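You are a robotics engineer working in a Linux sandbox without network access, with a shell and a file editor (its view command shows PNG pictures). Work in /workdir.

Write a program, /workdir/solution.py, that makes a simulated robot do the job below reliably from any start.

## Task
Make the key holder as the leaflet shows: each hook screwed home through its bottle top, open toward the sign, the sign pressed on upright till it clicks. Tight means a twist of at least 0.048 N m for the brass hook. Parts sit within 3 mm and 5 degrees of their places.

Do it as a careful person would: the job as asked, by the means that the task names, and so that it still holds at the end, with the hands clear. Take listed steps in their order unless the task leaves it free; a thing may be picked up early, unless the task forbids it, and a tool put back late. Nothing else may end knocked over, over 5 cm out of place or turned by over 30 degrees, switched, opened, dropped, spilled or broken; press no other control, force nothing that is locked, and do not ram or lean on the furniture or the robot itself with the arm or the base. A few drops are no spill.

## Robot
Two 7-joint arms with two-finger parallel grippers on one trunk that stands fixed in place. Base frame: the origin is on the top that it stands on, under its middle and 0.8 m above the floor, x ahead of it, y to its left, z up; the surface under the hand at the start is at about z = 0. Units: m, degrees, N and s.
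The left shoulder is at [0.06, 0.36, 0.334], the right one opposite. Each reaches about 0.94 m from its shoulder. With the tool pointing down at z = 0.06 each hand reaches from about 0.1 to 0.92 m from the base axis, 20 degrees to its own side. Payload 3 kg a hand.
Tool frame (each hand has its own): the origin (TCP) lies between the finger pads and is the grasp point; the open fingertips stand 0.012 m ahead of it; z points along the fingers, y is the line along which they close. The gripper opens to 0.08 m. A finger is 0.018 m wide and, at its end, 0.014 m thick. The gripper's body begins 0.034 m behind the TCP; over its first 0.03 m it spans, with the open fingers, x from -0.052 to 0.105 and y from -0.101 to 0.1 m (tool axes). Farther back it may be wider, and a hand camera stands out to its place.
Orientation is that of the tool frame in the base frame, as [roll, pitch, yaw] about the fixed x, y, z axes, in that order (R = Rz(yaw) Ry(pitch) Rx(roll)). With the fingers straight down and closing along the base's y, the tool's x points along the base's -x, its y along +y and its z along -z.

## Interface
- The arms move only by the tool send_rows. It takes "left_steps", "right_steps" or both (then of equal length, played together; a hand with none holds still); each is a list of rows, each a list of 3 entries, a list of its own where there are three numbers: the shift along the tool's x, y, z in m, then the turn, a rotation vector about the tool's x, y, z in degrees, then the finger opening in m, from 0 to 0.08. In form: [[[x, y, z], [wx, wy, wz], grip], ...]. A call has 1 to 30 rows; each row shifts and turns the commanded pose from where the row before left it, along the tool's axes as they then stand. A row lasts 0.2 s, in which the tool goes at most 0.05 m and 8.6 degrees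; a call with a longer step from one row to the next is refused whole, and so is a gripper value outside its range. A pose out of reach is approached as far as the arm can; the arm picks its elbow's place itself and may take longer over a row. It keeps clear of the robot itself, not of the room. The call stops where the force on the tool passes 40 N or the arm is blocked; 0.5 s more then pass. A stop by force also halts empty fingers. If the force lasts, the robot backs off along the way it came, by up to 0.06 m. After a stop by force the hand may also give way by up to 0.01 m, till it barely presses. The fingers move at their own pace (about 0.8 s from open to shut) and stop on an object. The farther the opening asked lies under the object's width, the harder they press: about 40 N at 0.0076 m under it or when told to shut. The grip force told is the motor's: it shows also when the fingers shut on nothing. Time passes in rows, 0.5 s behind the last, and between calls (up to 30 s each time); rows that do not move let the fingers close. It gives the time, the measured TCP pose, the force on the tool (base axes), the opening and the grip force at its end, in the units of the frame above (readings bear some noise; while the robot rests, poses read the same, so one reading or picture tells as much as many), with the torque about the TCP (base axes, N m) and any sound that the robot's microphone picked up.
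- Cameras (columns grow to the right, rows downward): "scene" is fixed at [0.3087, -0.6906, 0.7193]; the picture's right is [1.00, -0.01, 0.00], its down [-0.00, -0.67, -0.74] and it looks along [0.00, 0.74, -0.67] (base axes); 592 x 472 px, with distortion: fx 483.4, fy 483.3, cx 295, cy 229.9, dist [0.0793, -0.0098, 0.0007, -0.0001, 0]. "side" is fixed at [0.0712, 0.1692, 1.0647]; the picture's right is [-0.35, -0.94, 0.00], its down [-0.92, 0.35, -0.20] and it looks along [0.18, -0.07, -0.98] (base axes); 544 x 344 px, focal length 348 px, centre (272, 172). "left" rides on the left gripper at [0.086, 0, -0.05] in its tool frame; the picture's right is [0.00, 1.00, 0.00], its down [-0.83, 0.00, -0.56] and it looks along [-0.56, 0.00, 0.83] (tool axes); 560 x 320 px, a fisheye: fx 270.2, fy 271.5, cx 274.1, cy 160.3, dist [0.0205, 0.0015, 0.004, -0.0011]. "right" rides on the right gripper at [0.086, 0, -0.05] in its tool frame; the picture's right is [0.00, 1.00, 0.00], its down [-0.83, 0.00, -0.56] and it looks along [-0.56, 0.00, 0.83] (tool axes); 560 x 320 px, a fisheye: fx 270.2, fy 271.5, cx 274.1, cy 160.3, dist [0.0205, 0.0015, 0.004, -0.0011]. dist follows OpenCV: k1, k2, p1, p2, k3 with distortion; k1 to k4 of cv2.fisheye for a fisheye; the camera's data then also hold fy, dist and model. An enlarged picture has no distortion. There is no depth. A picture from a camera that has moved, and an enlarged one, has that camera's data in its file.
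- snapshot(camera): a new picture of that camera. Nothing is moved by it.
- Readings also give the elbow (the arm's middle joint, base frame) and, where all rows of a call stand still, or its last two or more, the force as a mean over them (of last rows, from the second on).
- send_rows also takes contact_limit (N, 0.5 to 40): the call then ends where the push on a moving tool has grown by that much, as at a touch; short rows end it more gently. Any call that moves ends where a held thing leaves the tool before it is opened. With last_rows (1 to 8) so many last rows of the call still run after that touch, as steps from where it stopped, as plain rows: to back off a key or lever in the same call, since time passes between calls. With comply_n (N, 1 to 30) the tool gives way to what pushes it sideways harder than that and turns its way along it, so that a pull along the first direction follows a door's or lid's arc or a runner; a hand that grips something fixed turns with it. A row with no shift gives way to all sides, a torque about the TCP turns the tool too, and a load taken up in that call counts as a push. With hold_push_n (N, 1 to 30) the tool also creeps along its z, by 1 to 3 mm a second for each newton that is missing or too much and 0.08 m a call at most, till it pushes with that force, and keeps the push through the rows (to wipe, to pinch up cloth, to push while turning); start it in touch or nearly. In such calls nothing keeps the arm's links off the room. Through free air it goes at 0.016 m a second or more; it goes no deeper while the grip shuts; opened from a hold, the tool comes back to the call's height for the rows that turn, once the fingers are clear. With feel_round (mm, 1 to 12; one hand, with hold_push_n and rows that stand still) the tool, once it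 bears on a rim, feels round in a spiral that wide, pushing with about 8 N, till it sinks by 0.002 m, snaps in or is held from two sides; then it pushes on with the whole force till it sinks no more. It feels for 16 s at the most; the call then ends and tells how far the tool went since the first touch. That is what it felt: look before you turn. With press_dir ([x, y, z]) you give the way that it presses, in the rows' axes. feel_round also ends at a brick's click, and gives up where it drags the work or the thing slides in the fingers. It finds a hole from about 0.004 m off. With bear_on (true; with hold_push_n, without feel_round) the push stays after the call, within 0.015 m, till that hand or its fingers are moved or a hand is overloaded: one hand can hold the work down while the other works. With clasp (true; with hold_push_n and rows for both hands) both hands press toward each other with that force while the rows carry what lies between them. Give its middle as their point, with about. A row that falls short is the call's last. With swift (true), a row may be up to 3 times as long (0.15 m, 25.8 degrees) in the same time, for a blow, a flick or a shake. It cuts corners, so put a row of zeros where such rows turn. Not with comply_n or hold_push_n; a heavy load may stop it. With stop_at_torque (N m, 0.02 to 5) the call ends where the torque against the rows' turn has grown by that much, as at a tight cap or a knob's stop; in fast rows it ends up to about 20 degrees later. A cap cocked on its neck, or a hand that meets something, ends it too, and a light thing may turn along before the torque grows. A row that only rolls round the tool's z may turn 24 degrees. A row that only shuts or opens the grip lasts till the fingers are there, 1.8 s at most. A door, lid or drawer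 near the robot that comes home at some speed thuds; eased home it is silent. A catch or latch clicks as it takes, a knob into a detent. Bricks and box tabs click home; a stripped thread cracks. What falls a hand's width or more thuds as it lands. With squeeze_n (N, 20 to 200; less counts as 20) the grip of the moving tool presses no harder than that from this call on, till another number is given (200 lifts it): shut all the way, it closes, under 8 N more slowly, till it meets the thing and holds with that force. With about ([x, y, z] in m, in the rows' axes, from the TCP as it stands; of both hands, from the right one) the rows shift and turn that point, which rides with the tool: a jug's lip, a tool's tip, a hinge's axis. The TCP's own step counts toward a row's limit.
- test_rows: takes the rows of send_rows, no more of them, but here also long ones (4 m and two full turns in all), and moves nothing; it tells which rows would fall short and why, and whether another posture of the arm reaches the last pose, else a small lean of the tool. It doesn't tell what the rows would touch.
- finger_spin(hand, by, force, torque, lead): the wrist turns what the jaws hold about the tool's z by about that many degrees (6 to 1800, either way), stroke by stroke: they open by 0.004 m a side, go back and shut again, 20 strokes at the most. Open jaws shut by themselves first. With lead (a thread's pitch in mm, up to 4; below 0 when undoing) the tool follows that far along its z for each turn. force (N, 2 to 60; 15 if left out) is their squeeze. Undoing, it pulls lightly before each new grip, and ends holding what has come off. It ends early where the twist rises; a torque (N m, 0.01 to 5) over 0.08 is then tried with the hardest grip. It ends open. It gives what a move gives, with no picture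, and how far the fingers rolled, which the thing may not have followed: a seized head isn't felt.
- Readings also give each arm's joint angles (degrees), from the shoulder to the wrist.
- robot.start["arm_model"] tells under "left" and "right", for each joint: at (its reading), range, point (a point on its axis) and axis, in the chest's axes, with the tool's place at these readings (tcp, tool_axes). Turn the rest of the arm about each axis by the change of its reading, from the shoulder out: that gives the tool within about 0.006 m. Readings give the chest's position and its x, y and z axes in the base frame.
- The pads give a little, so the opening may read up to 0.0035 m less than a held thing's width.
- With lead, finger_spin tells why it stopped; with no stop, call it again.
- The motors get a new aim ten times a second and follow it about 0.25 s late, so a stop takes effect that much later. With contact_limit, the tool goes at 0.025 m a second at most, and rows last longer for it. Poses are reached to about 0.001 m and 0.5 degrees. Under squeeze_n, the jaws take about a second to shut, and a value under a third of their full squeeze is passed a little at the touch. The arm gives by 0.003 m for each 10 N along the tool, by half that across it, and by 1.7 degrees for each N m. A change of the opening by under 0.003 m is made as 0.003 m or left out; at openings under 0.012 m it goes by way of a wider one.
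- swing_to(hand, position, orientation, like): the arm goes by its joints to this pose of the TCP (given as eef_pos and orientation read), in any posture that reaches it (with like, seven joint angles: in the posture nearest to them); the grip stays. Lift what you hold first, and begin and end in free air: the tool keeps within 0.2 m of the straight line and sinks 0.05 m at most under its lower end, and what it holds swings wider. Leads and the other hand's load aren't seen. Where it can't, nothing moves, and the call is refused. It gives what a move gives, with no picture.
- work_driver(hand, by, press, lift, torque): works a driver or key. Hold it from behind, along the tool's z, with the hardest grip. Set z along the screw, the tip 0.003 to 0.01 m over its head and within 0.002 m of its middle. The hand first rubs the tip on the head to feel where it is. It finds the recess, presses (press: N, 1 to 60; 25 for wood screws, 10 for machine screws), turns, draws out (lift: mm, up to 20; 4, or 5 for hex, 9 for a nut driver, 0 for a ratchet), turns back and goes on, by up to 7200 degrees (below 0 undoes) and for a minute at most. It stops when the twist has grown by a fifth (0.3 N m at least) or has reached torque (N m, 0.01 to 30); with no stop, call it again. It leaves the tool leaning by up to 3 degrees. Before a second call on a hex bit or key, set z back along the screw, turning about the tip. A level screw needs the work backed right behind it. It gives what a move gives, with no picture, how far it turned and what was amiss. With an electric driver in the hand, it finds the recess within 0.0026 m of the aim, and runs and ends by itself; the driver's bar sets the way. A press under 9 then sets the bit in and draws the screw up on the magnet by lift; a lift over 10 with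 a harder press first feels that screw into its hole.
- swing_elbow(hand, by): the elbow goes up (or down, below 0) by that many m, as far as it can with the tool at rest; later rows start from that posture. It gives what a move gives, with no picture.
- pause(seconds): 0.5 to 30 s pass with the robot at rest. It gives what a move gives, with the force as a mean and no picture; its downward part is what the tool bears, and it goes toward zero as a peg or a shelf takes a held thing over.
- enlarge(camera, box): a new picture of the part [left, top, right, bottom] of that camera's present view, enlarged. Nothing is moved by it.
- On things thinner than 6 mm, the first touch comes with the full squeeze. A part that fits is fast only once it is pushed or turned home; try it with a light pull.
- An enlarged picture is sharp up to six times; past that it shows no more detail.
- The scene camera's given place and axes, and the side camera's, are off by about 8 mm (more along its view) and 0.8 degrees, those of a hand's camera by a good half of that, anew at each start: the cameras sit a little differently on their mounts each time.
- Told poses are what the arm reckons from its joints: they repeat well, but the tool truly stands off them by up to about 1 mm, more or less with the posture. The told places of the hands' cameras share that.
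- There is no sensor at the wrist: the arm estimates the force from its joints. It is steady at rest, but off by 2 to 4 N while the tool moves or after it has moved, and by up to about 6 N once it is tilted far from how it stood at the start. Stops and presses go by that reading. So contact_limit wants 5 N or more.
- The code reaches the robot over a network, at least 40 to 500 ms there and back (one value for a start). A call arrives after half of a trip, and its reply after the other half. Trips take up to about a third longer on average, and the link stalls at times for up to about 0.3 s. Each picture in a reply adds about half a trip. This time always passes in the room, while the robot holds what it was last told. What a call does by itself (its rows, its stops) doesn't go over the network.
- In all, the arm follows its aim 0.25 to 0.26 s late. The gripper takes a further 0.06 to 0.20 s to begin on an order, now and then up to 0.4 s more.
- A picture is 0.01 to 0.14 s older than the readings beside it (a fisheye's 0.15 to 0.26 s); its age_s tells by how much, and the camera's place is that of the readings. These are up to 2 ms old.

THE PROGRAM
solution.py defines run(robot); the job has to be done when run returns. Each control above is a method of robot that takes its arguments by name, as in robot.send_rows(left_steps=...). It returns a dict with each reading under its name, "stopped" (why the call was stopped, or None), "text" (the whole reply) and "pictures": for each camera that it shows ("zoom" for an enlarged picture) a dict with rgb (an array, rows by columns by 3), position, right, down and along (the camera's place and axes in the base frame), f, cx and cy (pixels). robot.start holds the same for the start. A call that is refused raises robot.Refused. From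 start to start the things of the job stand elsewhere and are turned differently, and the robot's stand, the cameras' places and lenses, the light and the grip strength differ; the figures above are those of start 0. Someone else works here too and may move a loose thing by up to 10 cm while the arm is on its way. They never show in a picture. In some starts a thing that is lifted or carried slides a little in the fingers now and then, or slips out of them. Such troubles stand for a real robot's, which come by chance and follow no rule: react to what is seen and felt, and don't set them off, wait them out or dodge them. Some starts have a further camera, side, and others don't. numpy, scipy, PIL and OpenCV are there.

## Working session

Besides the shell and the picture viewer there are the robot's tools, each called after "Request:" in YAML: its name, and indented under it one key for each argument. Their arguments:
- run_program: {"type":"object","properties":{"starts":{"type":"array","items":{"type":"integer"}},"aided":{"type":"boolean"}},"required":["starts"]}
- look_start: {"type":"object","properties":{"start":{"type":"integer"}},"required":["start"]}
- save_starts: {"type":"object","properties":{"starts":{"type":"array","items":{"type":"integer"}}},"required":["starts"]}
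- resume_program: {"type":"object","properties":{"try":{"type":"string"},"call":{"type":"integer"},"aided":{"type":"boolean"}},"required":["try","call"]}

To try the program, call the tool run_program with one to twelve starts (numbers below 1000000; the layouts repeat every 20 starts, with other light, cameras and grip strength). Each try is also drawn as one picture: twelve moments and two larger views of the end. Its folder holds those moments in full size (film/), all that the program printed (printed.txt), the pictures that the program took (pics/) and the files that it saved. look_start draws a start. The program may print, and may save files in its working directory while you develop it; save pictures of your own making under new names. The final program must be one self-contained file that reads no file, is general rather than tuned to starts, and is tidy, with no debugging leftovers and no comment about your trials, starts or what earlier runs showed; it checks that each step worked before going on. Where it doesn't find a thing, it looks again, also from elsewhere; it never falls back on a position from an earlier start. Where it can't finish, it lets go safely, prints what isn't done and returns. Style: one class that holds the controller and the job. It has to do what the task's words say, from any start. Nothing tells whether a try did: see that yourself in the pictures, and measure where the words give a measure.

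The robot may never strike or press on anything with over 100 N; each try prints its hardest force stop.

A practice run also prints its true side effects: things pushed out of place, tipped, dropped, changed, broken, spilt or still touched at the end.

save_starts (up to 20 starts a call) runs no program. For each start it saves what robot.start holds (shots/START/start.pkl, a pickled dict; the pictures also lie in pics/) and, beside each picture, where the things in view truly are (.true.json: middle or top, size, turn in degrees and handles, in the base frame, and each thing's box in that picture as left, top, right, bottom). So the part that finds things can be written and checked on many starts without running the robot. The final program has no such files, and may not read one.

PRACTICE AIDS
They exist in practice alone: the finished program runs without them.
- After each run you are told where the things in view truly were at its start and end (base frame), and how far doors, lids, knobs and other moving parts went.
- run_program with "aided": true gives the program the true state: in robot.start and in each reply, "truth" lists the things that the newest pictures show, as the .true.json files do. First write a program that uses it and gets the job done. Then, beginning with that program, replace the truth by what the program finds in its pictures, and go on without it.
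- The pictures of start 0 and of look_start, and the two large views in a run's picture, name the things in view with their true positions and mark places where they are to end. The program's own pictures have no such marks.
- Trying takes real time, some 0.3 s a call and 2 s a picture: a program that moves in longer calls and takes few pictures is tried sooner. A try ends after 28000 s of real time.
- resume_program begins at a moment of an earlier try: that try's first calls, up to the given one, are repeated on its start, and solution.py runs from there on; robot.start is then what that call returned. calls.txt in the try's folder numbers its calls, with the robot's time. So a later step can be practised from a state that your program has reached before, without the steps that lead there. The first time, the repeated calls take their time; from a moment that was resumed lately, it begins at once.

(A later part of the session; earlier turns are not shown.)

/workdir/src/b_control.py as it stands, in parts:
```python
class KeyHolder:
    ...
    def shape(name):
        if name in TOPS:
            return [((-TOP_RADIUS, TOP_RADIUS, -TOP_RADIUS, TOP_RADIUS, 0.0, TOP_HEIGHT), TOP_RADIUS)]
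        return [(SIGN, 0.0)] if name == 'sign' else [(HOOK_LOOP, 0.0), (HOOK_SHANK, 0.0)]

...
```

Request:
run_program:
  starts: [136,131,132,139,130,128,133,125,122,127,124,137]

```text
start 136: the program ran to its end; ended at 1066 s after 487 calls; force stops 0; side effects: none; picture: runs/047_start136/film.png
truly, at the start (base frame, m): drilled red top middle [0.434, 0.368, 0.012], turned -177.0 degrees; drilled orange top middle [0.187, 0.043, 0.015], turned 81.0 degrees; drilled yellow top middle [0.202, 0.1, 0.015], turned 160.0 degrees; drilled green top middle [0.196, 0.365, 0.013], turned -147.0 degrees; drilled blue top middle [0.261, 0.316, 0.015], turned 46.0 degrees; brass hook middle [0.425, 0.16, 0.061], turned -90.0 degrees; brass hook middle [0.425, 0.085, 0.061], turned -90.0 degrees; brass hook middle [0.425, 0.01, 0.061], turned -90.0 degrees; brass hook middle [0.425, -0.065, 0.061], turned -90.0 degrees; brass hook middle [0.425, -0.14, 0.061], turned -90.0 degrees; white sign middle [0.323, -0.292, 0.016], turned -151.0 degrees; key holder leaflet middle [0.688, 0.096, 0.133], turned -75.0 degrees; key holder board middle [0.33, 0.01, 0.017], turned -90.0 degrees; teal plaque middle [0.295, 0.01, 0.022], turned -90.0 degrees; silver top board middle [0.36, 0.645, 0.024], turned -89.0 degrees; wooden hanger middle [0.668, 0.649, 0.006], turned -88.0 degrees
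truly, at the end (base frame, m): drilled red top middle [0.275, 0.161, 0.029], turned -132.0 degrees; drilled orange top middle [0.274, 0.085, 0.029], turned 95.0 degrees; drilled yellow top middle [0.273, 0.011, 0.029], turned 145.0 degrees; drilled green top middle [0.272, -0.065, 0.029], turned -152.0 degrees; drilled blue top middle [0.272, -0.14, 0.029], turned 6.0 degrees; brass hook middle [0.274, 0.16, 0.063], turned -90.0 degrees; brass hook middle [0.274, 0.085, 0.063], turned -90.0 degrees; brass hook middle [0.273, 0.01, 0.063], turned -90.0 degrees; brass hook middle [0.273, -0.065, 0.063], turned -90.0 degrees; brass hook middle [0.272, -0.14, 0.063], turned -91.0 degrees; white sign middle [0.327, 0.01, 0.034], turned -90.0 degrees; bit holder middle [0.57, -0.551, 0.189], turned to 0.0 degrees (shut 0.0, open 360.0); direction switch middle [0.483, -0.509, 0.16], slid to 0.0 (shut 0.0, open 0.008); cordless screwdriver middle [0.488, -0.507, 0.13], turned -28.0 degrees; screwdriver trigger middle [0.498, -0.512, 0.14], slid to -0.0 (shut 0.0, open 0.008); silver top board middle [0.36, 0.645, 0.024], turned -89.0 degrees
truly, parts that move: screwdriver trigger slides from 0 (shut) to 8 (open) mm: -0 at the start, -0 to -0 on the way, -0 at the end; direction switch slides from 0 (shut) to 8 (open) mm: 0 at the start, 0 to 0 on the way, 0 at the end; bit holder turns from 0 (shut) to 360 (open) degrees: 0 at the start, 0 to 0 on the way, 0 at the end
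A step went wrong: a pose was out of reach
The key holder is made.

start 131: the program ran to its end; ended at 1122 s after 484 calls; force stops 0; side effects: none; picture: runs/047_start131/film.png
truly, at the start (base frame, m): drilled red top middle [0.308, 0.219, 0.015], turned -88.0 degrees; drilled orange top middle [0.397, 0.212, 0.015], turned -74.0 degrees; drilled yellow top middle [0.284, 0.319, 0.011], turned -94.0 degrees; drilled green top middle [0.462, 0.276, 0.015], turned -148.0 degrees; drilled blue top middle [0.339, 0.27, 0.015], turned -134.0 degrees; brass hook middle [0.425, 0.11, 0.061], turned -90.0 degrees; brass hook middle [0.425, 0.035, 0.061], turned -90.0 degrees; brass hook middle [0.425, -0.04, 0.061], turned -90.0 degrees; brass hook middle [0.425, -0.115, 0.061], turned -90.0 degrees; brass hook middle [0.425, -0.19, 0.061], turned -90.0 degrees; white sign middle [0.209, -0.084, 0.016], turned -89.0 degrees; key holder leaflet middle [0.651, 0.139, 0.133], turned -98.0 degrees; key holder board middle [0.33, -0.04, 0.017], turned -90.0 degrees; silver top board middle [0.36, 0.595, 0.024], turned -89.0 degrees; teal plaque middle [0.295, -0.04, 0.022], turned -90.0 degrees; wooden hanger middle [0.668, 0.599, 0.006], turned -88.0 degrees
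truly, at the end (base frame, m): drilled red top middle [0.275, 0.112, 0.029], turned -82.0 degrees; drilled orange top middle [0.274, 0.037, 0.029], turned -76.0 degrees; drilled yellow top middle [0.274, -0.038, 0.029], turned -154.0 degrees; drilled green top middle [0.273, -0.112, 0.029], turned 152.0 degrees; drilled blue top middle [0.273, -0.187, 0.029], turned -179.0 degrees; brass hook middle [0.274, 0.112, 0.063], turned -90.0 degrees; brass hook middle [0.274, 0.037, 0.063], turned -90.0 degrees; brass hook middle [0.274, -0.038, 0.063], turned -89.0 degrees; brass hook middle [0.273, -0.113, 0.063], turned -90.0 degrees; brass hook middle [0.273, -0.188, 0.063], turned -89.0 degrees; white sign middle [0.327, -0.038, 0.034], turned -90.0 degrees; direction switch middle [0.483, -0.559, 0.16], slid to 0.0 (shut 0.0, open 0.008); cordless screwdriver middle [0.488, -0.557, 0.13], turned -28.0 degrees; bit holder middle [0.57, -0.601, 0.189], turned to 0.0 degrees (shut 0.0, open 360.0); screwdriver trigger middle [0.498, -0.562, 0.14], slid to -0.0 (shut 0.0, open 0.008); battery pack middle [0.487, -0.557, 0.03], turned -28.0 degrees
truly, parts that move: direction switch slides from 0 (shut) to 8 (open) mm: 0 at the start, 0 to 0 on the way, 0 at the end; bit holder turns from 0 (shut) to 360 (open) degrees: 0 at the start, 0 to 0 on the way, 0 at the end; screwdriver trigger slides from 0 (shut) to 8 (open) mm: -0 at the start, -0 to -0 on the way, -0 at the end
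The key holder is made.

start 132: the program ran to its end; ended at 1346 s after 549 calls; force stops 0; side effects: none; picture: runs/047_start132/film.png
truly, at the start (base frame, m): drilled red top middle [0.178, 0.154, 0.012], turned 173.0 degrees; drilled orange top middle [0.18, 0.317, 0.013], turned 6.0 degrees; drilled yellow top middle [0.424, 0.321, 0.015], turned 55.0 degrees; drilled green top middle [0.398, 0.243, 0.015], turned 60.0 degrees; drilled blue top middle [0.241, 0.33, 0.015], turned 132.0 degrees; brass hook middle [0.425, 0.16, 0.061], turned -90.0 degrees; brass hook middle [0.425, 0.085, 0.061], turned -90.0 degrees; brass hook middle [0.425, 0.01, 0.061], turned -90.0 degrees; brass hook middle [0.425, -0.065, 0.061], turned -90.0 degrees; brass hook middle [0.425, -0.14, 0.061], turned -90.0 degrees; white sign middle [0.3, -0.349, 0.013], turned -179.0 degrees; key holder leaflet middle [0.614, 0.116, 0.133], turned -90.0 degrees; key holder board middle [0.33, 0.01, 0.017], turned -90.0 degrees; teal plaque middle [0.295, 0.01, 0.022], turned -90.0 degrees; wooden hanger middle [0.668, 0.649, 0.006], turned -88.0 degrees; silver top board middle [0.36, 0.645, 0.024], turned -89.0 degrees
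truly, at the end (base frame, m): drilled red top middle [0.274, 0.16, 0.029], turned 143.0 degrees; drilled orange top middle [0.273, 0.085, 0.029], turned -95.0 degrees; drilled yellow top middle [0.273, 0.01, 0.029], turned -5.0 degrees; drilled green top middle [0.273, -0.065, 0.029], turned 16.0 degrees; drilled blue top middle [0.271, -0.14, 0.029], turned 102.0 degrees; brass hook middle [0.274, 0.16, 0.063], turned -90.0 degrees; brass hook middle [0.274, 0.085, 0.063], turned -91.0 degrees; brass hook middle [0.273, 0.01, 0.063], turned -91.0 degrees; brass hook middle [0.272, -0.065, 0.063], turned -91.0 degrees; brass hook middle [0.272, -0.14, 0.063], turned -90.0 degrees; white sign middle [0.327, 0.01, 0.034], turned -90.0 degrees; bit holder middle [0.57, -0.551, 0.189], turned to 0.0 degrees (shut 0.0, open 360.0); direction switch middle [0.483, -0.509, 0.16], slid to 0.0 (shut 0.0, open 0.008); cordless screwdriver middle [0.488, -0.507, 0.13], turned -28.0 degrees; screwdriver trigger middle [0.498, -0.512, 0.14], slid to -0.0 (shut 0.0, open 0.008); silver top board middle [0.36, 0.645, 0.024], turned -89.0 degrees
truly, parts that move: direction switch slides from 0 (shut) to 8 (open) mm: 0 at the start, 0 to 0 on the way, 0 at the end; bit holder turns from 0 (shut) to 360 (open) degrees: 0 at the start, 0 to 0 on the way, 0 at the end; screwdriver trigger slides from 0 (shut) to 8 (open) mm: -0 at the start, -0 to -0 on the way, -0 at the end
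The key holder is made.

start 139: the program ran to its end; ended at 1120 s after 497 calls; force stops 0; side effects: none; picture: runs/047_start139/film.png
truly, at the start (base frame, m): drilled red top middle [0.41, 0.415, 0.013], turned -41.0 degrees; drilled orange top middle [0.199, 0.183, 0.015], turned 46.0 degrees; drilled yellow top middle [0.201, 0.298, 0.015], turned -39.0 degrees; drilled green top middle [0.26, 0.415, 0.013], turned 8.0 degrees; drilled blue top middle [0.357, 0.418, 0.012], turned 87.0 degrees; brass hook middle [0.425, 0.21, 0.061], turned -90.0 degrees; brass hook middle [0.425, 0.135, 0.061], turned -90.0 degrees; brass hook middle [0.425, 0.06, 0.061], turned -90.0 degrees; brass hook middle [0.425, -0.015, 0.061], turned -90.0 degrees; brass hook middle [0.425, -0.09, 0.061], turned -90.0 degrees; white sign middle [0.253, -0.192, 0.016], turned 149.0 degrees; key holder leaflet middle [0.694, 0.189, 0.133], turned -88.0 degrees; key holder board middle [0.33, 0.06, 0.017], turned -90.0 degrees; silver top board middle [0.36, 0.695, 0.024], turned -89.0 degrees; teal plaque middle [0.295, 0.06, 0.022], turned -90.0 degrees; wooden hanger middle [0.668, 0.699, 0.006], turned -88.0 degrees
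truly, at the end (base frame, m): drilled red top middle [0.274, 0.209, 0.029], turned -125.0 degrees; drilled orange top middle [0.274, 0.134, 0.029], turned 30.0 degrees; drilled yellow top middle [0.274, 0.059, 0.029], turned -56.0 degrees; drilled green top middle [0.272, -0.016, 0.029], turned -93.0 degrees; drilled blue top middle [0.272, -0.09, 0.029], turned -19.0 degrees; brass hook middle [0.274, 0.209, 0.063], turned -91.0 degrees; brass hook middle [0.274, 0.134, 0.063], turned -90.0 degrees; brass hook middle [0.273, 0.059, 0.063], turned -90.0 degrees; brass hook middle [0.272, -0.016, 0.063], turned -90.0 degrees; brass hook middle [0.272, -0.091, 0.063], turned -90.0 degrees; white sign middle [0.327, 0.059, 0.034], turned -90.0 degrees; bit holder middle [0.57, -0.501, 0.189], turned to 0.0 degrees (shut 0.0, open 360.0); direction switch middle [0.483, -0.459, 0.16], slid to 0.0 (shut 0.0, open 0.008); cordless screwdriver middle [0.488, -0.457, 0.13], turned -28.0 degrees; screwdriver trigger middle [0.498, -0.462, 0.14], slid to -0.0 (shut 0.0, open 0.008); sponge middle [0.475, -0.65, 0.016]
truly, parts that move: bit holder turns from 0 (shut) to 360 (open) degrees: 0 at the start, 0 to 0 on the way, 0 at the end; screwdriver trigger slides from 0 (shut) to 8 (open) mm: -0 at the start, -0 to -0 on the way, -0 at the end; direction switch slides from 0 (shut) to 8 (open) mm: 0 at the start, 0 to 0 on the way, 0 at the end
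The key holder is made.

start 130: the program ran to its end; ended at 1343 s after 529 calls; force stops 0; side effects: none; picture: runs/047_start130/film.png
truly, at the start (base frame, m): drilled red top middle [0.341, 0.252, 0.015], turned -13.0 degrees; drilled orange top middle [0.178, 0.269, 0.012], turned -21.0 degrees; drilled yellow top middle [0.291, 0.347, 0.015], turned 123.0 degrees; drilled green top middle [0.207, 0.326, 0.015], turned 36.0 degrees; drilled blue top middle [0.48, 0.345, 0.013], turned -145.0 degrees; brass hook middle [0.425, 0.16, 0.061], turned -90.0 degrees; brass hook middle [0.425, 0.085, 0.061], turned -90.0 degrees; brass hook middle [0.425, 0.01, 0.061], turned -90.0 degrees; brass hook middle [0.425, -0.065, 0.061], turned -90.0 degrees; brass hook middle [0.425, -0.14, 0.061], turned -90.0 degrees; white sign middle [0.257, -0.33, 0.016], turned 22.0 degrees; key holder leaflet middle [0.691, 0.184, 0.133], turned -80.0 degrees; key holder board middle [0.33, 0.01, 0.017], turned -90.0 degrees; silver top board middle [0.36, 0.645, 0.024], turned -89.0 degrees; teal plaque middle [0.295, 0.01, 0.022], turned -90.0 degrees; wooden hanger middle [0.668, 0.649, 0.006], turned -88.0 degrees
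truly, at the end (base frame, m): drilled red top middle [0.274, 0.16, 0.029], turned -49.0 degrees; drilled orange top middle [0.273, 0.085, 0.029], turned -22.0 degrees; drilled yellow top middle [0.272, 0.01, 0.029], turned 123.0 degrees; drilled green top middle [0.273, -0.066, 0.029], turned 7.0 degrees; drilled blue top middle [0.271, -0.14, 0.029], turned 154.0 degrees; brass hook middle [0.274, 0.159, 0.063], turned -91.0 degrees; brass hook middle [0.274, 0.084, 0.063], turned -90.0 degrees; brass hook middle [0.273, 0.009, 0.063], turned -90.0 degrees; brass hook middle [0.272, -0.066, 0.063], turned -91.0 degrees; brass hook middle [0.272, -0.141, 0.063], turned -90.0 degrees; white sign middle [0.327, 0.009, 0.034], turned -90.0 degrees; bit holder middle [0.57, -0.551, 0.189], turned to 0.0 degrees (shut 0.0, open 360.0); direction switch middle [0.483, -0.509, 0.16], slid to 0.0 (shut 0.0, open 0.008); cordless screwdriver middle [0.488, -0.507, 0.13], turned -28.0 degrees; screwdriver trigger middle [0.498, -0.512, 0.14], slid to -0.0 (shut 0.0, open 0.008); silver top board middle [0.36, 0.645, 0.024], turned -89.0 degrees
truly, parts that move: bit holder turns from 0 (shut) to 360 (open) degrees: 0 at the start, 0 to 0 on the way, 0 at the end; direction switch slides from 0 (shut) to 8 (open) mm: 0 at the start, 0 to 0 on the way, 0 at the end; screwdriver trigger slides from 0 (shut) to 8 (open) mm: -0 at the start, -0 to -0 on the way, -0 at the end
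A step went wrong: the fingers missed the red top
The key holder is made.

start 128: the program ran to its end; ended at 1408 s after 538 calls; force stops 0; side effects: none; picture: runs/047_start128/film.png
truly, at the start (base frame, m): drilled red top middle [0.386, 0.192, 0.015], turned 47.0 degrees; drilled orange top middle [0.379, 0.107, 0.015], turned -7.0 degrees; drilled yellow top middle [0.189, 0.252, 0.015], turned 40.0 degrees; drilled green top middle [0.215, 0.158, 0.015], turned 168.0 degrees; drilled blue top middle [0.326, 0.254, 0.015], turned -11.0 degrees; brass hook middle [0.425, 0.06, 0.061], turned -90.0 degrees; brass hook middle [0.425, -0.015, 0.061], turned -90.0 degrees; brass hook middle [0.425, -0.09, 0.061], turned -90.0 degrees; brass hook middle [0.425, -0.165, 0.061], turned -90.0 degrees; brass hook middle [0.425, -0.24, 0.061], turned -90.0 degrees; white sign middle [0.3, -0.405, 0.016], turned 76.0 degrees; key holder leaflet middle [0.688, 0.014, 0.133], turned -98.0 degrees; key holder board middle [0.33, -0.09, 0.017], turned -90.0 degrees; cordless screwdriver middle [0.488, -0.607, 0.13], turned -28.0 degrees; direction switch middle [0.483, -0.609, 0.16], slid to 0.0 (shut 0.0, open 0.008); orange spray button middle [0.77, -0.57, 0.19], slid to -0.0 (shut 0.0, open 0.003)
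truly, at the end (base frame, m): drilled red top middle [0.274, 0.062, 0.029], turned 46.0 degrees; drilled orange top middle [0.274, -0.014, 0.029], turned 7.0 degrees; drilled yellow top middle [0.273, -0.088, 0.029], turned 8.0 degrees; drilled green top middle [0.272, -0.163, 0.029], turned 137.0 degrees; drilled blue top middle [0.272, -0.238, 0.029], turned -45.0 degrees; brass hook middle [0.274, 0.061, 0.063], turned -91.0 degrees; brass hook middle [0.274, -0.014, 0.063], turned -90.0 degrees; brass hook middle [0.273, -0.089, 0.063], turned -90.0 degrees; brass hook middle [0.272, -0.164, 0.063], turned -90.0 degrees; brass hook middle [0.272, -0.239, 0.063], turned -90.0 degrees; white sign middle [0.327, -0.089, 0.034], turned -90.0 degrees; cordless screwdriver middle [0.488, -0.607, 0.13], turned -28.0 degrees; bit holder middle [0.57, -0.651, 0.189], turned to 0.0 degrees (shut 0.0, open 360.0); screwdriver trigger middle [0.498, -0.612, 0.14], slid to -0.0 (shut 0.0, open 0.008); battery pack middle [0.487, -0.607, 0.03], turned -28.0 degrees; silver top board middle [0.36, 0.545, 0.024], turned -89.0 degrees
truly, parts that move: direction switch slides from 0 (shut) to 8 (open) mm: 0 at the start, 0 to 0 on the way, 0 at the end; orange spray button slides from 0 (shut) to 3 (open) mm: -0 at the start, -0 to -0 on the way, -0 at the end; bit holder turns from 0 (shut) to 360 (open) degrees: 0 at the start, 0 to 0 on the way, 0 at the end; screwdriver trigger slides from 0 (shut) to 8 (open) mm: -0 at the start, -0 to -0 on the way, -0 at the end
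A step went wrong: the orange top doesn't show clearly
The key holder is made.

start 133: the program ran to its end; ended at 1223 s after 489 calls; force stops 0; side effects: none; picture: runs/047_start133/film.png
truly, at the start (base frame, m): drilled red top middle [0.357, 0.252, 0.015], turned 108.0 degrees; drilled orange top middle [0.178, 0.084, 0.012], turned -140.0 degrees; drilled yellow top middle [0.403, 0.364, 0.014], turned -172.0 degrees; drilled green top middle [0.413, 0.221, 0.015], turned 169.0 degrees; drilled blue top middle [0.255, 0.318, 0.015], turned 41.0 degrees; brass hook middle [0.425, 0.16, 0.061], turned -90.0 degrees; brass hook middle [0.425, 0.085, 0.061], turned -90.0 degrees; brass hook middle [0.425, 0.01, 0.061], turned -90.0 degrees; brass hook middle [0.425, -0.065, 0.061], turned -90.0 degrees; brass hook middle [0.425, -0.14, 0.061], turned -90.0 degrees; white sign middle [0.383, -0.29, 0.016], turned -90.0 degrees; key holder board middle [0.33, 0.01, 0.017], turned -90.0 degrees; key holder leaflet middle [0.671, 0.141, 0.133], turned -84.0 degrees; teal plaque middle [0.295, 0.01, 0.022], turned -90.0 degrees; wooden hanger middle [0.668, 0.649, 0.006], turned -88.0 degrees; silver top board middle [0.36, 0.645, 0.024], turned -89.0 degrees
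truly, at the end (base frame, m): drilled red top middle [0.274, 0.161, 0.029], turned 111.0 degrees; drilled orange top middle [0.274, 0.086, 0.029], turned -161.0 degrees; drilled yellow top middle [0.274, 0.012, 0.029], turned 117.0 degrees; drilled green top middle [0.273, -0.063, 0.029], turned 126.0 degrees; drilled blue top middle [0.273, -0.139, 0.029], turned 6.0 degrees; brass hook middle [0.274, 0.161, 0.063], turned -90.0 degrees; brass hook middle [0.274, 0.086, 0.063], turned -89.0 degrees; brass hook middle [0.274, 0.011, 0.063], turned -90.0 degrees; brass hook middle [0.274, -0.064, 0.063], turned -89.0 degrees; brass hook middle [0.274, -0.139, 0.063], turned -89.0 degrees; white sign middle [0.328, 0.011, 0.034], turned -90.0 degrees; bit holder middle [0.57, -0.551, 0.189], turned to 0.0 degrees (shut 0.0, open 360.0); direction switch middle [0.483, -0.509, 0.16], slid to 0.0 (shut 0.0, open 0.008); cordless screwdriver middle [0.488, -0.507, 0.13], turned -28.0 degrees; silver top board middle [0.36, 0.645, 0.024], turned -89.0 degrees; battery pack middle [0.487, -0.507, 0.03], turned -28.0 degrees
truly, parts that move: bit holder turns from 0 (shut) to 360 (open) degrees: 0 at the start, 0 to 0 on the way, 0 at the end; direction switch slides from 0 (shut) to 8 (open) mm: 0 at the start, 0 to 0 on the way, 0 at the end; screwdriver trigger slides from 0 (shut) to 8 (open) mm: -0 at the start, -0 to -0 on the way, -0 at the end
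The key holder is made.

start 125: the program ran to its end; ended at 1171 s after 524 calls; force stops 0; side effects: none; picture: runs/047_start125/film.png
truly, at the start (base frame, m): drilled red top middle [0.393, 0.346, 0.015], turned -170.0 degrees; drilled orange top middle [0.213, 0.315, 0.015], turned -127.0 degrees; drilled yellow top middle [0.254, 0.247, 0.015], turned -104.0 degrees; drilled green top middle [0.18, 0.108, 0.013], turned 39.0 degrees; drilled blue top middle [0.28, 0.366, 0.013], turned 168.0 degrees; brass hook middle [0.425, 0.16, 0.061], turned -90.0 degrees; brass hook middle [0.425, 0.085, 0.061], turned -90.0 degrees; brass hook middle [0.425, 0.01, 0.061], turned -90.0 degrees; brass hook middle [0.425, -0.065, 0.061], turned -90.0 degrees; brass hook middle [0.425, -0.14, 0.061], turned -90.0 degrees; white sign middle [0.359, -0.29, 0.016], turned -79.0 degrees; key holder leaflet middle [0.688, 0.127, 0.133], turned -90.0 degrees; key holder board middle [0.33, 0.01, 0.017], turned -90.0 degrees; teal plaque middle [0.295, 0.01, 0.022], turned -90.0 degrees
truly, at the end (base frame, m): drilled red top middle [0.274, 0.159, 0.029], turned -170.0 degrees; drilled orange top middle [0.273, 0.084, 0.029], turned -144.0 degrees; drilled yellow top middle [0.273, 0.009, 0.029], turned -119.0 degrees; drilled green top middle [0.272, -0.065, 0.029], turned 1.0 degrees; drilled blue top middle [0.272, -0.141, 0.029], turned 91.0 degrees; brass hook middle [0.274, 0.159, 0.063], turned -91.0 degrees; brass hook middle [0.273, 0.084, 0.063], turned -91.0 degrees; brass hook middle [0.273, 0.009, 0.063], turned -90.0 degrees; brass hook middle [0.272, -0.066, 0.063], turned -90.0 degrees; brass hook middle [0.272, -0.141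, 0.063], turned -91.0 degrees; white sign middle [0.327, 0.009, 0.034], turned -90.0 degrees; bit holder middle [0.57, -0.551, 0.189], turned to 0.0 degrees (shut 0.0, open 360.0); direction switch middle [0.483, -0.509, 0.16], slid to 0.0 (shut 0.0, open 0.008); cordless screwdriver middle [0.488, -0.507, 0.13], turned -28.0 degrees; silver top board middle [0.36, 0.645, 0.024], turned -88.0 degrees; battery pack middle [0.487, -0.507, 0.03], turned -28.0 degrees
truly, parts that move: orange spray button slides from 0 (shut) to 3 (open) mm: -0 at the start, -0 to -0 on the way, -0 at the end; screwdriver trigger slides from 0 (shut) to 8 (open) mm: -0 at the start, -0 to -0 on the way, -0 at the end; direction switch slides from 0 (shut) to 8 (open) mm: 0 at the start, 0 to 0 on the way, 0 at the end; bit holder turns from 0 (shut) to 360 (open) degrees: 0 at the start, 0 to 0 on the way, 0 at the end
The key holder is made.

start 122: the program ran to its end; ended at 1278 s after 528 calls; force stops 0; side effects: none; picture: runs/047_start122/film.png
truly, at the start (base frame, m): drilled red top middle [0.402, 0.191, 0.015], turned 16.0 degrees; drilled orange top middle [0.394, 0.267, 0.012], turned -159.0 degrees; drilled yellow top middle [0.423, 0.137, 0.015], turned -144.0 degrees; drilled green top middle [0.218, 0.183, 0.015], turned -127.0 degrees; drilled blue top middle [0.203, 0.266, 0.012], turned 41.0 degrees; brass hook middle [0.425, 0.06, 0.061], turned -90.0 degrees; brass hook middle [0.425, -0.015, 0.061], turned -90.0 degrees; brass hook middle [0.425, -0.09, 0.061], turned -90.0 degrees; brass hook middle [0.425, -0.165, 0.061], turned -90.0 degrees; brass hook middle [0.425, -0.24, 0.061], turned -90.0 degrees; white sign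 middle [0.366, -0.368, 0.016], turned -56.0 degrees; cordless screwdriver middle [0.488, -0.607, 0.13], turned -28.0 degrees; direction switch middle [0.483, -0.609, 0.16], slid to 0.0 (shut 0.0, open 0.008); screwdriver trigger middle [0.498, -0.612, 0.14], slid to -0.0 (shut 0.0, open 0.008); key holder leaflet middle [0.705, -0.025, 0.133], turned -96.0 degrees; orange spray button middle [0.77, -0.57, 0.19], slid to -0.0 (shut 0.0, open 0.003)
truly, at the end (base frame, m): drilled red top middle [0.274, 0.06, 0.029], turned 17.0 degrees; drilled orange top middle [0.274, -0.016, 0.029], turned 129.0 degrees; drilled yellow top middle [0.273, -0.091, 0.029], turned 171.0 degrees; drilled green top middle [0.272, -0.166, 0.029], turned -158.0 degrees; drilled blue top middle [0.271, -0.24, 0.029], turned -12.0 degrees; brass hook middle [0.274, 0.06, 0.063], turned -90.0 degrees; brass hook middle [0.273, -0.015, 0.063], turned -90.0 degrees; brass hook middle [0.273, -0.09, 0.063], turned -89.0 degrees; brass hook middle [0.272, -0.165, 0.063], turned -89.0 degrees; brass hook middle [0.272, -0.24, 0.063], turned -90.0 degrees; white sign middle [0.327, -0.091, 0.034], turned -90.0 degrees; cordless screwdriver middle [0.488, -0.607, 0.13], turned -28.0 degrees; bit holder middle [0.57, -0.651, 0.189], turned to 0.0 degrees (shut 0.0, open 360.0); screwdriver trigger middle [0.498, -0.612, 0.14], slid to -0.0 (shut 0.0, open 0.008); battery pack middle [0.487, -0.607, 0.03], turned -28.0 degrees; silver top board middle [0.36, 0.545, 0.024], turned -88.0 degrees
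truly, parts that move: direction switch slides from 0 (shut) to 8 (open) mm: 0 at the start, 0 to 0 on the way, 0 at the end; screwdriver trigger slides from 0 (shut) to 8 (open) mm: -0 at the start, -0 to -0 on the way, -0 at the end; orange spray button slides from 0 (shut) to 3 (open) mm: -0 at the start, -0 to -0 on the way, -0 at the end; bit holder turns from 0 (shut) to 360 (open) degrees: 0 at the start, 0 to 0 on the way, 0 at the end
The key holder is made.

start 127: the program ran to its end; ended at 1195 s after 508 calls; force stops 0; side effects: none; picture: runs/047_start127/film.png
truly, at the start (base frame, m): drilled red top middle [0.445, 0.331, 0.015], turned -14.0 degrees; drilled orange top middle [0.291, 0.257, 0.015], turned 12.0 degrees; drilled yellow top middle [0.229, 0.307, 0.015], turned -85.0 degrees; drilled green top middle [0.268, 0.366, 0.012], turned -137.0 degrees; drilled blue top middle [0.365, 0.347, 0.015], turned -79.0 degrees; brass hook middle [0.425, 0.16, 0.061], turned -90.0 degrees; brass hook middle [0.425, 0.085, 0.061], turned -90.0 degrees; brass hook middle [0.425, 0.01, 0.061], turned -90.0 degrees; brass hook middle [0.425, -0.065, 0.061], turned -90.0 degrees; brass hook middle [0.425, -0.14, 0.061], turned -90.0 degrees; white sign middle [0.33, -0.32, 0.016], turned 66.0 degrees; key holder leaflet middle [0.688, 0.108, 0.133], turned -101.0 degrees; orange spray button middle [0.77, -0.47, 0.19], slid to -0.0 (shut 0.0, open 0.003); key holder board middle [0.33, 0.01, 0.017], turned -90.0 degrees; silver top board middle [0.36, 0.645, 0.024], turned -88.0 degrees; teal plaque middle [0.295, 0.01, 0.022], turned -90.0 degrees
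truly, at the end (base frame, m): drilled red top middle [0.274, 0.16, 0.029], turned -58.0 degrees; drilled orange top middle [0.274, 0.085, 0.029], turned 12.0 degrees; drilled yellow top middle [0.273, 0.011, 0.029], turned -99.0 degrees; drilled green top middle [0.272, -0.064, 0.029], turned -177.0 degrees; drilled blue top middle [0.272, -0.14, 0.029], turned -139.0 degrees; brass hook middle [0.274, 0.16, 0.063], turned -91.0 degrees; brass hook middle [0.273, 0.085, 0.063], turned -90.0 degrees; brass hook middle [0.273, 0.01, 0.063], turned -91.0 degrees; brass hook middle [0.272, -0.065, 0.063], turned -90.0 degrees; brass hook middle [0.272, -0.14, 0.063], turned -90.0 degrees; white sign middle [0.327, 0.01, 0.034], turned -90.0 degrees; bit holder middle [0.57, -0.551, 0.189], turned to 0.0 degrees (shut 0.0, open 360.0); direction switch middle [0.483, -0.509, 0.16], slid to 0.0 (shut 0.0, open 0.008); cordless screwdriver middle [0.488, -0.507, 0.13], turned -28.0 degrees; silver top board middle [0.36, 0.645, 0.024], turned -88.0 degrees; battery pack middle [0.487, -0.507, 0.03], turned -28.0 degrees
truly, parts that move: orange spray button slides from 0 (shut) to 3 (open) mm: -0 at the start, -0 to -0 on the way, -0 at the end; screwdriver trigger slides from 0 (shut) to 8 (open) mm: -0 at the start, -0 to -0 on the way, -0 at the end; direction switch slides from 0 (shut) to 8 (open) mm: 0 at the start, 0 to 0 on the way, 0 at the end; bit holder turns from 0 (shut) to 360 (open) degrees: 0 at the start, 0 to 0 on the way, 0 at the end
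The key holder is made.

start 124: the program ran to its end; ended at 1099 s after 478 calls; force stops 0; side effects: none; picture: runs/047_start124/film.png
truly, at the start (base frame, m): drilled red top middle [0.189, 0.205, 0.015], turned -31.0 degrees; drilled orange top middle [0.303, 0.287, 0.015], turned 45.0 degrees; drilled yellow top middle [0.418, 0.327, 0.006], turned 47.0 degrees; drilled green top middle [0.383, 0.166, 0.015], turned 121.0 degrees; drilled blue top middle [0.195, 0.059, 0.015], turned -173.0 degrees; brass hook middle [0.425, 0.11, 0.061], turned -90.0 degrees; brass hook middle [0.425, 0.035, 0.061], turned -90.0 degrees; brass hook middle [0.425, -0.04, 0.061], turned -90.0 degrees; brass hook middle [0.425, -0.115, 0.061], turned -90.0 degrees; brass hook middle [0.425, -0.19, 0.061], turned -90.0 degrees; white sign middle [0.272, -0.292, 0.016], turned -19.0 degrees; key holder leaflet middle [0.655, 0.133, 0.133], turned -101.0 degrees; orange spray button middle [0.77, -0.52, 0.19], slid to -0.0 (shut 0.0, open 0.003); key holder board middle [0.33, -0.04, 0.017], turned -90.0 degrees; orange spray paint can middle [0.77, -0.52, 0.09], turned -90.0 degrees; wooden hanger middle [0.668, 0.599, 0.006], turned -88.0 degrees
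truly, at the end (base frame, m): drilled red top middle [0.273, 0.112, 0.029], turned -45.0 degrees; drilled orange top middle [0.273, 0.037, 0.029], turned 30.0 degrees; drilled yellow top middle [0.273, -0.038, 0.029], turned -12.0 degrees; drilled green top middle [0.272, -0.113, 0.029], turned 85.0 degrees; drilled blue top middle [0.272, -0.188, 0.029], turned -173.0 degrees; brass hook middle [0.273, 0.037, 0.063], turned -90.0 degrees; brass hook middle [0.273, -0.038, 0.063], turned -90.0 degrees; brass hook middle [0.273, -0.113, 0.063], turned -90.0 degrees; brass hook middle [0.273, -0.188, 0.063], turned -90.0 degrees; white sign middle [0.327, -0.038, 0.034], turned -90.0 degrees; direction switch middle [0.483, -0.559, 0.16], slid to 0.0 (shut 0.0, open 0.008); bit holder middle [0.57, -0.601, 0.189], turned to 0.0 degrees (shut 0.0, open 360.0); cordless screwdriver middle [0.488, -0.557, 0.13], turned -28.0 degrees; screwdriver trigger middle [0.498, -0.562, 0.14], slid to -0.0 (shut 0.0, open 0.008); silver top board middle [0.36, 0.595, 0.024], turned -88.0 degrees; battery pack middle [0.487, -0.557, 0.03], turned -28.0 degrees
truly, parts that move: orange spray button slides from 0 (shut) to 3 (open) mm: -0 at the start, -0 to -0 on the way, -0 at the end; direction switch slides from 0 (shut) to 8 (open) mm: 0 at the start, 0 to 0 on the way, 0 at the end; bit holder turns from 0 (shut) to 360 (open) degrees: 0 at the start, 0 to 0 on the way, 0 at the end; screwdriver trigger slides from 0 (shut) to 8 (open) mm: -0 at the start, -0 to -0 on the way, -0 at the end
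The key holder is made.

start 137: the program ran to its end; ended at 1190 s after 519 calls; force stops 1, the hardest at 43 N; side effects: none; picture: runs/047_start137/film.png
truly, at the start (base frame, m): drilled red top middle [0.331, 0.234, 0.015], turned -12.0 degrees; drilled orange top middle [0.266, 0.174, 0.015], turned 178.0 degrees; drilled yellow top middle [0.201, -0.02, 0.015], turned -109.0 degrees; drilled green top middle [0.18, 0.041, 0.013], turned -106.0 degrees; drilled blue top middle [0.188, 0.21, 0.015], turned 165.0 degrees; brass hook middle [0.425, 0.06, 0.061], turned -90.0 degrees; brass hook middle [0.425, -0.015, 0.061], turned -90.0 degrees; brass hook middle [0.425, -0.09, 0.061], turned -90.0 degrees; brass hook middle [0.425, -0.165, 0.061], turned -90.0 degrees; brass hook middle [0.425, -0.24, 0.061], turned -90.0 degrees; white sign middle [0.41, -0.348, 0.016], turned -112.0 degrees; key holder leaflet middle [0.71, -0.001, 0.133], turned -96.0 degrees; orange spray button middle [0.77, -0.57, 0.19], slid to -0.0 (shut 0.0, open 0.003); cordless screwdriver middle [0.488, -0.607, 0.13], turned -28.0 degrees; direction switch middle [0.483, -0.609, 0.16], slid to 0.0 (shut 0.0, open 0.008); bit holder middle [0.57, -0.651, 0.189], turned to 0.0 degrees (shut 0.0, open 360.0)
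truly, at the end (base frame, m): drilled red top middle [0.273, 0.06, 0.029], turned -17.0 degrees; drilled orange top middle [0.273, -0.014, 0.029], turned 162.0 degrees; drilled yellow top middle [0.272, -0.09, 0.029], turned -124.0 degrees; drilled green top middle [0.272, -0.165, 0.029], turned -120.0 degrees; drilled blue top middle [0.271, -0.24, 0.029], turned 124.0 degrees; brass hook middle [0.273, 0.061, 0.063], turned -91.0 degrees; brass hook middle [0.273, -0.014, 0.063], turned -91.0 degrees; brass hook middle [0.272, -0.089, 0.063], turned -91.0 degrees; brass hook middle [0.272, -0.164, 0.063], turned -90.0 degrees; brass hook middle [0.272, -0.239, 0.063], turned -90.0 degrees; white sign middle [0.326, -0.09, 0.034], turned -90.0 degrees; cordless screwdriver middle [0.488, -0.607, 0.13], turned -28.0 degrees; bit holder middle [0.57, -0.651, 0.189], turned to 0.0 degrees (shut 0.0, open 360.0); battery pack middle [0.487, -0.607, 0.03], turned -28.0 degrees; silver top board middle [0.36, 0.545, 0.024], turned -89.0 degrees; orange spray button middle [0.77, -0.57, 0.19], slid to -0.0 (shut 0.0, open 0.003)
truly, parts that move: orange spray button slides from 0 (shut) to 3 (open) mm: -0 at the start, -0 to -0 on the way, -0 at the end; direction switch slides from 0 (shut) to 8 (open) mm: 0 at the start, 0 to 0 on the way, 0 at the end; bit holder turns from 0 (shut) to 360 (open) degrees: 0 at the start, 0 to 0 on the way, 0 at the end; screwdriver trigger slides from 0 (shut) to 8 (open) mm: -0 at the start, -0 to -0 on the way, -0 at the end
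The key holder is made.
```

View /workdir/runs/047_start124/film.png

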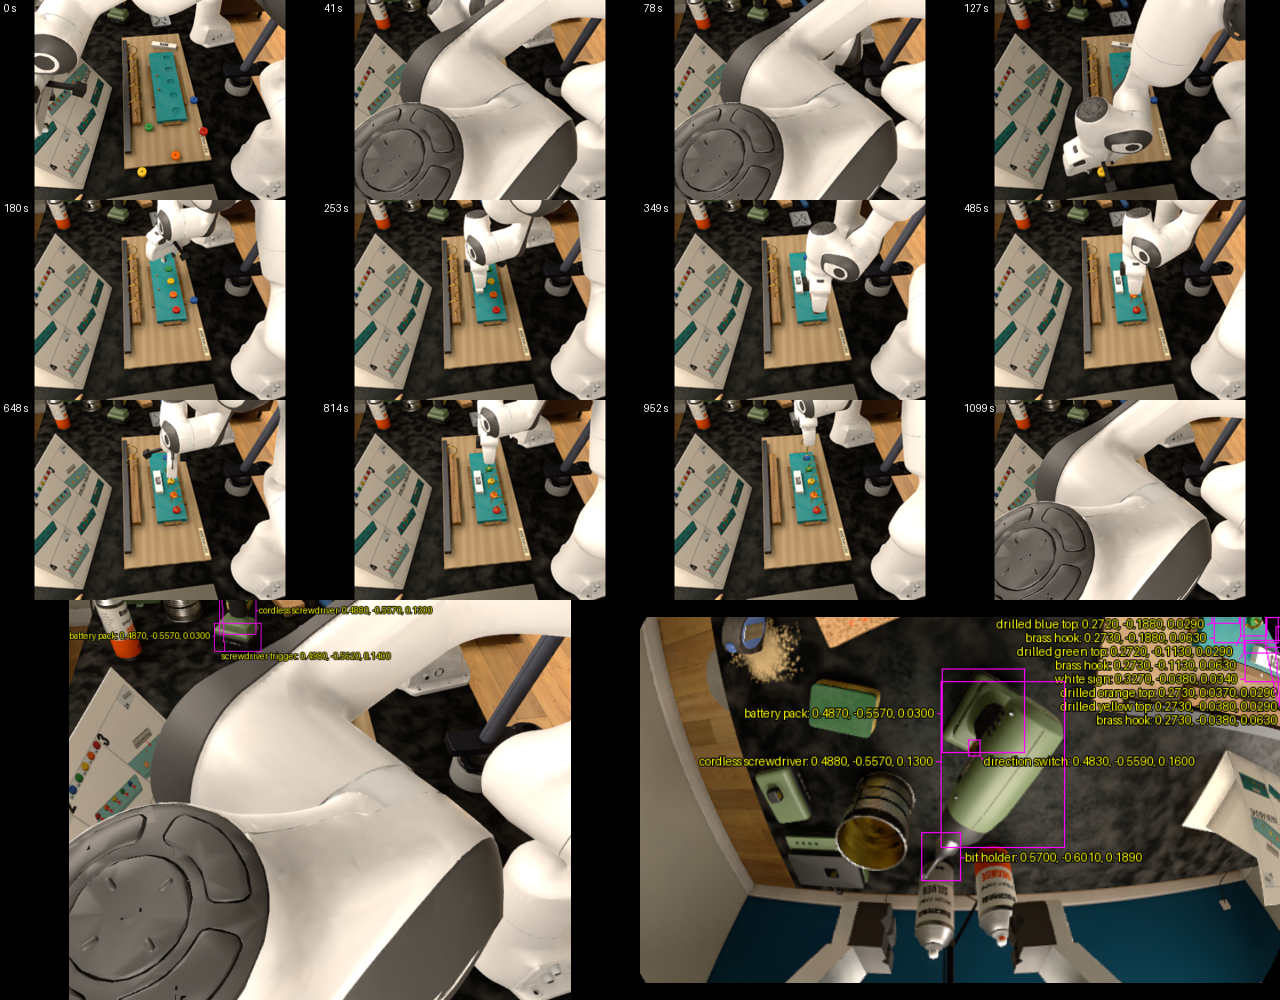

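```bash
cd /workdir; ls runs/047_start137 runs/047_start137/film; ls runs/047_start137/pics | head -5; ls runs/047_start137/pics | wc -l; head -3 runs/047_start137/calls.txt; grep -v "send_rows$\|test_rows$\|enlarge$\|snapshot$" runs/047_start137/calls.txt | head; ls runs/047_start124/film; ls runs/047_start124/pics | tail -8
```

```text
runs/047_start137:
calls.txt
film
film.png
pics
printed.txt
solution.py

runs/047_start137/film:
00_0s.png
01_40s.png
02_78s.png
03_131s.png
04_196s.png
05_278s.png
06_391s.png
07_541s.png
08_710s.png
09_878s.png
10_1032s.png
11_1190s.png
000_left.json
000_left.png
000_right.json
000_right.png
000_scene.json
130
1 1.1 s send_rows
2 4.8 s send_rows
3 5.7 s send_rows
00_0s.png
01_41s.png
02_78s.png
03_127s.png
04_180s.png
05_253s.png
06_349s.png
07_485s.png
08_648s.png
09_814s.png
10_952s.png
11_1099s.png
477_zoom.json
477_zoom.png
480_zoom.json
480_zoom.png
487_zoom.json
487_zoom.png
535_zoom.json
535_zoom.png
```

```bash
cd /workdir && ls runs/047_start124/pics/*.png | xargs -n1 basename | tr '\n' ' '; python3 - <<'EOF'
import cv2,glob,numpy as np
a=cv2.imread('/workdir/runs/047_start124/film/10_952s.png'); print(a.shape)
h,w=a.shape[:2]; c=cv2.resize(a[int(h*.12):int(h*.72),int(w*.38):int(w*.72)],None,fx=2.6,fy=2.6,interpolation=cv2.INTER_CUBIC)
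cv2.imwrite('/workdir/tmp/a.png',c)
EOF
awk '$2>=330 && $2<=420' runs/047_start124/calls.txt | grep -n "enlarge\|snap"; awk '$2>=270 && $2<=400' runs/047_start137/calls.txt | tr '\n' ';'
```

```text
000_left.png 000_right.png 000_scene.png 000_side.png 008_left.png 010_left.png 013_left.png 015_left.png 018_left.png 022_right.png 025_right.png 027_right.png 030_right.png 032_right.png 036_right.png 037_zoom.png 049_zoom.png 059_right.png 061_zoom.png 065_right.png 066_zoom.png 078_zoom.png 087_right.png 088_zoom.png 093_left.png 094_zoom.png 106_zoom.png 114_left.png 115_zoom.png 119_left.png 120_zoom.png 132_zoom.png 139_left.png 141_zoom.png 144_left.png 145_zoom.png 156_zoom.png 164_left.png 165_zoom.png 169_left.png 172_left.png 183_left.png 184_zoom.png 192_left.png 210_zoom.png 217_zoom.png 226_zoom.png 235_zoom.png 288_zoom.png 291_zoom.png 299_zoom.png 350_zoom.png 353_zoom.png 361_zoom.png 410_zoom.png 413_zoom.png 421_zoom.png 429_zoom.png 477_zoom.png 480_zoom.png 487_zoom.png 535_zoom.png (400, 640, 3)
158 271.5 s send_rows;159 272.8 s send_rows;160 273.9 s send_rows;161 274.3 s test_rows;162 277.7 s send_rows;163 277.9 s enlarge;164 279.7 s send_rows;165 280.8 s send_rows;166 283.3 s send_rows;167 284.2 s send_rows;168 285.3 s send_rows;169 286.8 s send_rows;170 287.1 s snapshot;171 287.5 s enlarge;172 294.4 s send_rows;173 294.7 s test_rows;174 298.8 s send_rows;175 299.0 s snapshot;176 300.1 s test_rows;177 301.5 s send_rows;178 303.0 s send_rows;179 304.1 s send_rows;180 306.2 s send_rows;181 307.5 s send_rows;182 308.7 s send_rows;183 313.9 s test_rows;184 319.4 s send_rows;185 322.4 s send_rows;186 324.0 s send_rows;187 325.5 s send_rows;188 326.6 s test_rows;189 332.5 s send_rows;190 332.6 s snapshot;191 333.9 s test_rows;192 335.4 s send_rows;193 336.9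 s send_rows;194 338.0 s send_rows;195 340.1 s send_rows;196 341.3 s send_rows;197 342.4 s send_rows;198 342.8 s test_rows;199 346.4 s send_rows;200 346.6 s snapshot;201 347.0 s enlarge;202 348.4 s send_rows;203 349.9 s send_rows;204 351.0 s send_rows;205 354.1 s send_rows;206 355.7 s send_rows;207 357.2 s send_rows;208 357.4 s snapshot;209 357.9 s test_rows;210 361.5 s send_rows;211 363.0 s send_rows;212 364.7 s send_rows;213 365.9 s send_rows;214 368.3 s send_rows;215 369.8 s send_rows;216 371.3 s send_rows;217 371.6 s test_rows;218 376.5 s send_rows;219 376.7 s enlarge;220 379.8 s send_rows;221 381.0 s send_rows;222 382.7 s send_rows;223 383.8 s send_rows;224 386.1 s send_rows;225 388.2 s send_rows;226 388.4 s enlarge;227 390.7 s send_rows;228 392.0 s send_rows;229 393.2 s send_rows;230 396.4 s send_rows;231 397.9 s send_rows;232 400.0 s send_rows;
```

View /workdir/tmp/a.png

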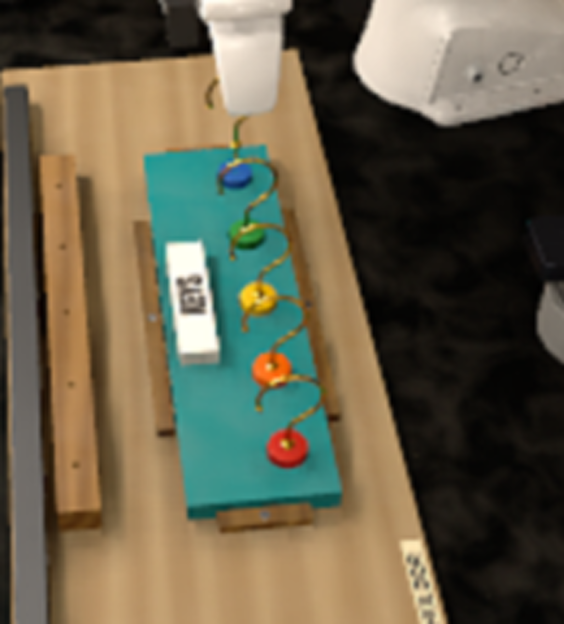

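```bash
cd /workdir && awk '$1>=130 && $1<=158' runs/047_start137/calls.txt | tr '\n' ';'; echo; awk '$1>=232 && $1<=300' runs/047_start137/calls.txt | tr '\n' ';' | sed 's/ s send_rows//g'; echo; ls runs/047_start137/pics/*.png | xargs -n1 basename | tr '\n' ' '; cat tmp/m.sh
```

```text
130 213.0 s snapshot;131 213.6 s enlarge;132 220.7 s send_rows;133 221.0 s test_rows;134 227.0 s send_rows;135 227.2 s snapshot;136 227.7 s enlarge;137 229.4 s test_rows;138 230.8 s send_rows;139 232.3 s send_rows;140 233.4 s send_rows;141 235.5 s send_rows;142 236.8 s send_rows;143 237.9 s send_rows;144 242.3 s test_rows;145 244.4 s send_rows;146 247.3 s send_rows;147 248.6 s send_rows;148 250.1 s send_rows;149 257.8 s send_rows;150 258.1 s test_rows;151 262.3 s send_rows;152 262.5 s snapshot;153 262.9 s enlarge;154 265.3 s test_rows;155 266.7 s send_rows;156 268.3 s send_rows;157 269.4 s send_rows;158 271.5 s send_rows;
232 400.0;233 401.7;234 401.9 s enlarge;235 404.3;236 405.6;237 406.7;238 410.1;239 411.9;240 417.2;241 418.7;242 420.0;243 421.1;244 425.2;245 427.0;246 430.1;247 436.4;248 438.5;249 440.9;250 446.7;251 448.8;252 451.9;253 457.0;254 459.0;255 461.3;256 467.1;257 469.1;258 471.4;259 477.3;260 479.3;261 481.6;262 487.4;263 489.4;264 491.9;265 497.2;266 499.2;267 502.2;268 508.8;269 510.8;270 513.6;271 519.5;272 521.5;273 524.6;274 531.2;275 532.5;276 535.1;277 536.0;278 537.4;279 538.5;280 541.0;281 541.2 s enlarge;282 542.6 s test_rows;283 546.3;284 546.5 s enlarge;285 549.7;286 550.8;287 552.5;288 553.6;289 556.1;290 558.2;291 558.4 s enlarge;292 560.9;293 562.2;294 563.3;295 567.0;296 572.3;297 573.8;298 575.1;299 576.3;300 580.2;
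000_left.png 000_right.png 000_scene.png 000_side.png 008_left.png 010_left.png 013_left.png 015_left.png 018_left.png 022_right.png 025_right.png 027_right.png 030_right.png 032_right.png 036_right.png 037_zoom.png 049_zoom.png 058_right.png 059_zoom.png 063_right.png 064_zoom.png 076_zoom.png 086_right.png 087_zoom.png 091_right.png 092_zoom.png 104_zoom.png 112_right.png 113_zoom.png 117_right.png 118_zoom.png 137_left.png 138_zoom.png 149_zoom.png 157_left.png 158_zoom.png 163_right.png 164_zoom.png 183_left.png 184_zoom.png 195_zoom.png 202_left.png 203_zoom.png 208_right.png 225_right.png 235_right.png 236_zoom.png 244_right.png 256_zoom.png 263_zoom.png 272_zoom.png 325_zoom.png 328_zoom.png 335_zoom.png 385_zoom.png 388_zoom.png 396_zoom.png 447_zoom.png 451_zoom.png 457_zoom.png 507_zoom.png 510_zoom.png 517_zoom.png 526_zoom.png 576_zoom.png #!/bin/bash
# usage: m.sh dir cols width names...
D=$1; C=$2; W=$3; shift 3
python3 - "$D" "$C" "$W" "$@" <<'P'
import sys,cv2,numpy as np,glob
D,C,W=sys.argv[1],int(sys.argv[2]),int(sys.argv[3]); ims=[]
for n in sys.argv[4:]:
  for f in sorted(glob.glob(f'{D}/{n}.png')):
    i=cv2.imread(f)
    if 'scene' not in f and 'film' not in f and '_side' not in f and 'dbg' not in f: i=i[::-1,::-1].copy()
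    if W: i=cv2.resize(i,(W,int(i.shape[0]*W/i.shape[1])),interpolation=cv2.INTER_AREA)
    cv2.putText(i,f.split('/')[-1][:-4] if '*' not in D else f.split('/')[1][4:],(4,16),0,0.55,(255,0,255),2); ims.append(i)
H=max(i.shape[0] for i in ims); Wd=max(i.shape[1] for i in ims); R=(len(ims)+C-1)//C
M=np.zeros((R*H,C*Wd,3),np.uint8)
for k,i in enumerate(ims): M[k//C*H:k//C*H+i.shape[0],k%C*Wd:k%C*Wd+i.shape[1]]=i
cv2.imwrite('/workdir/tmp/a.png',M)
P
```

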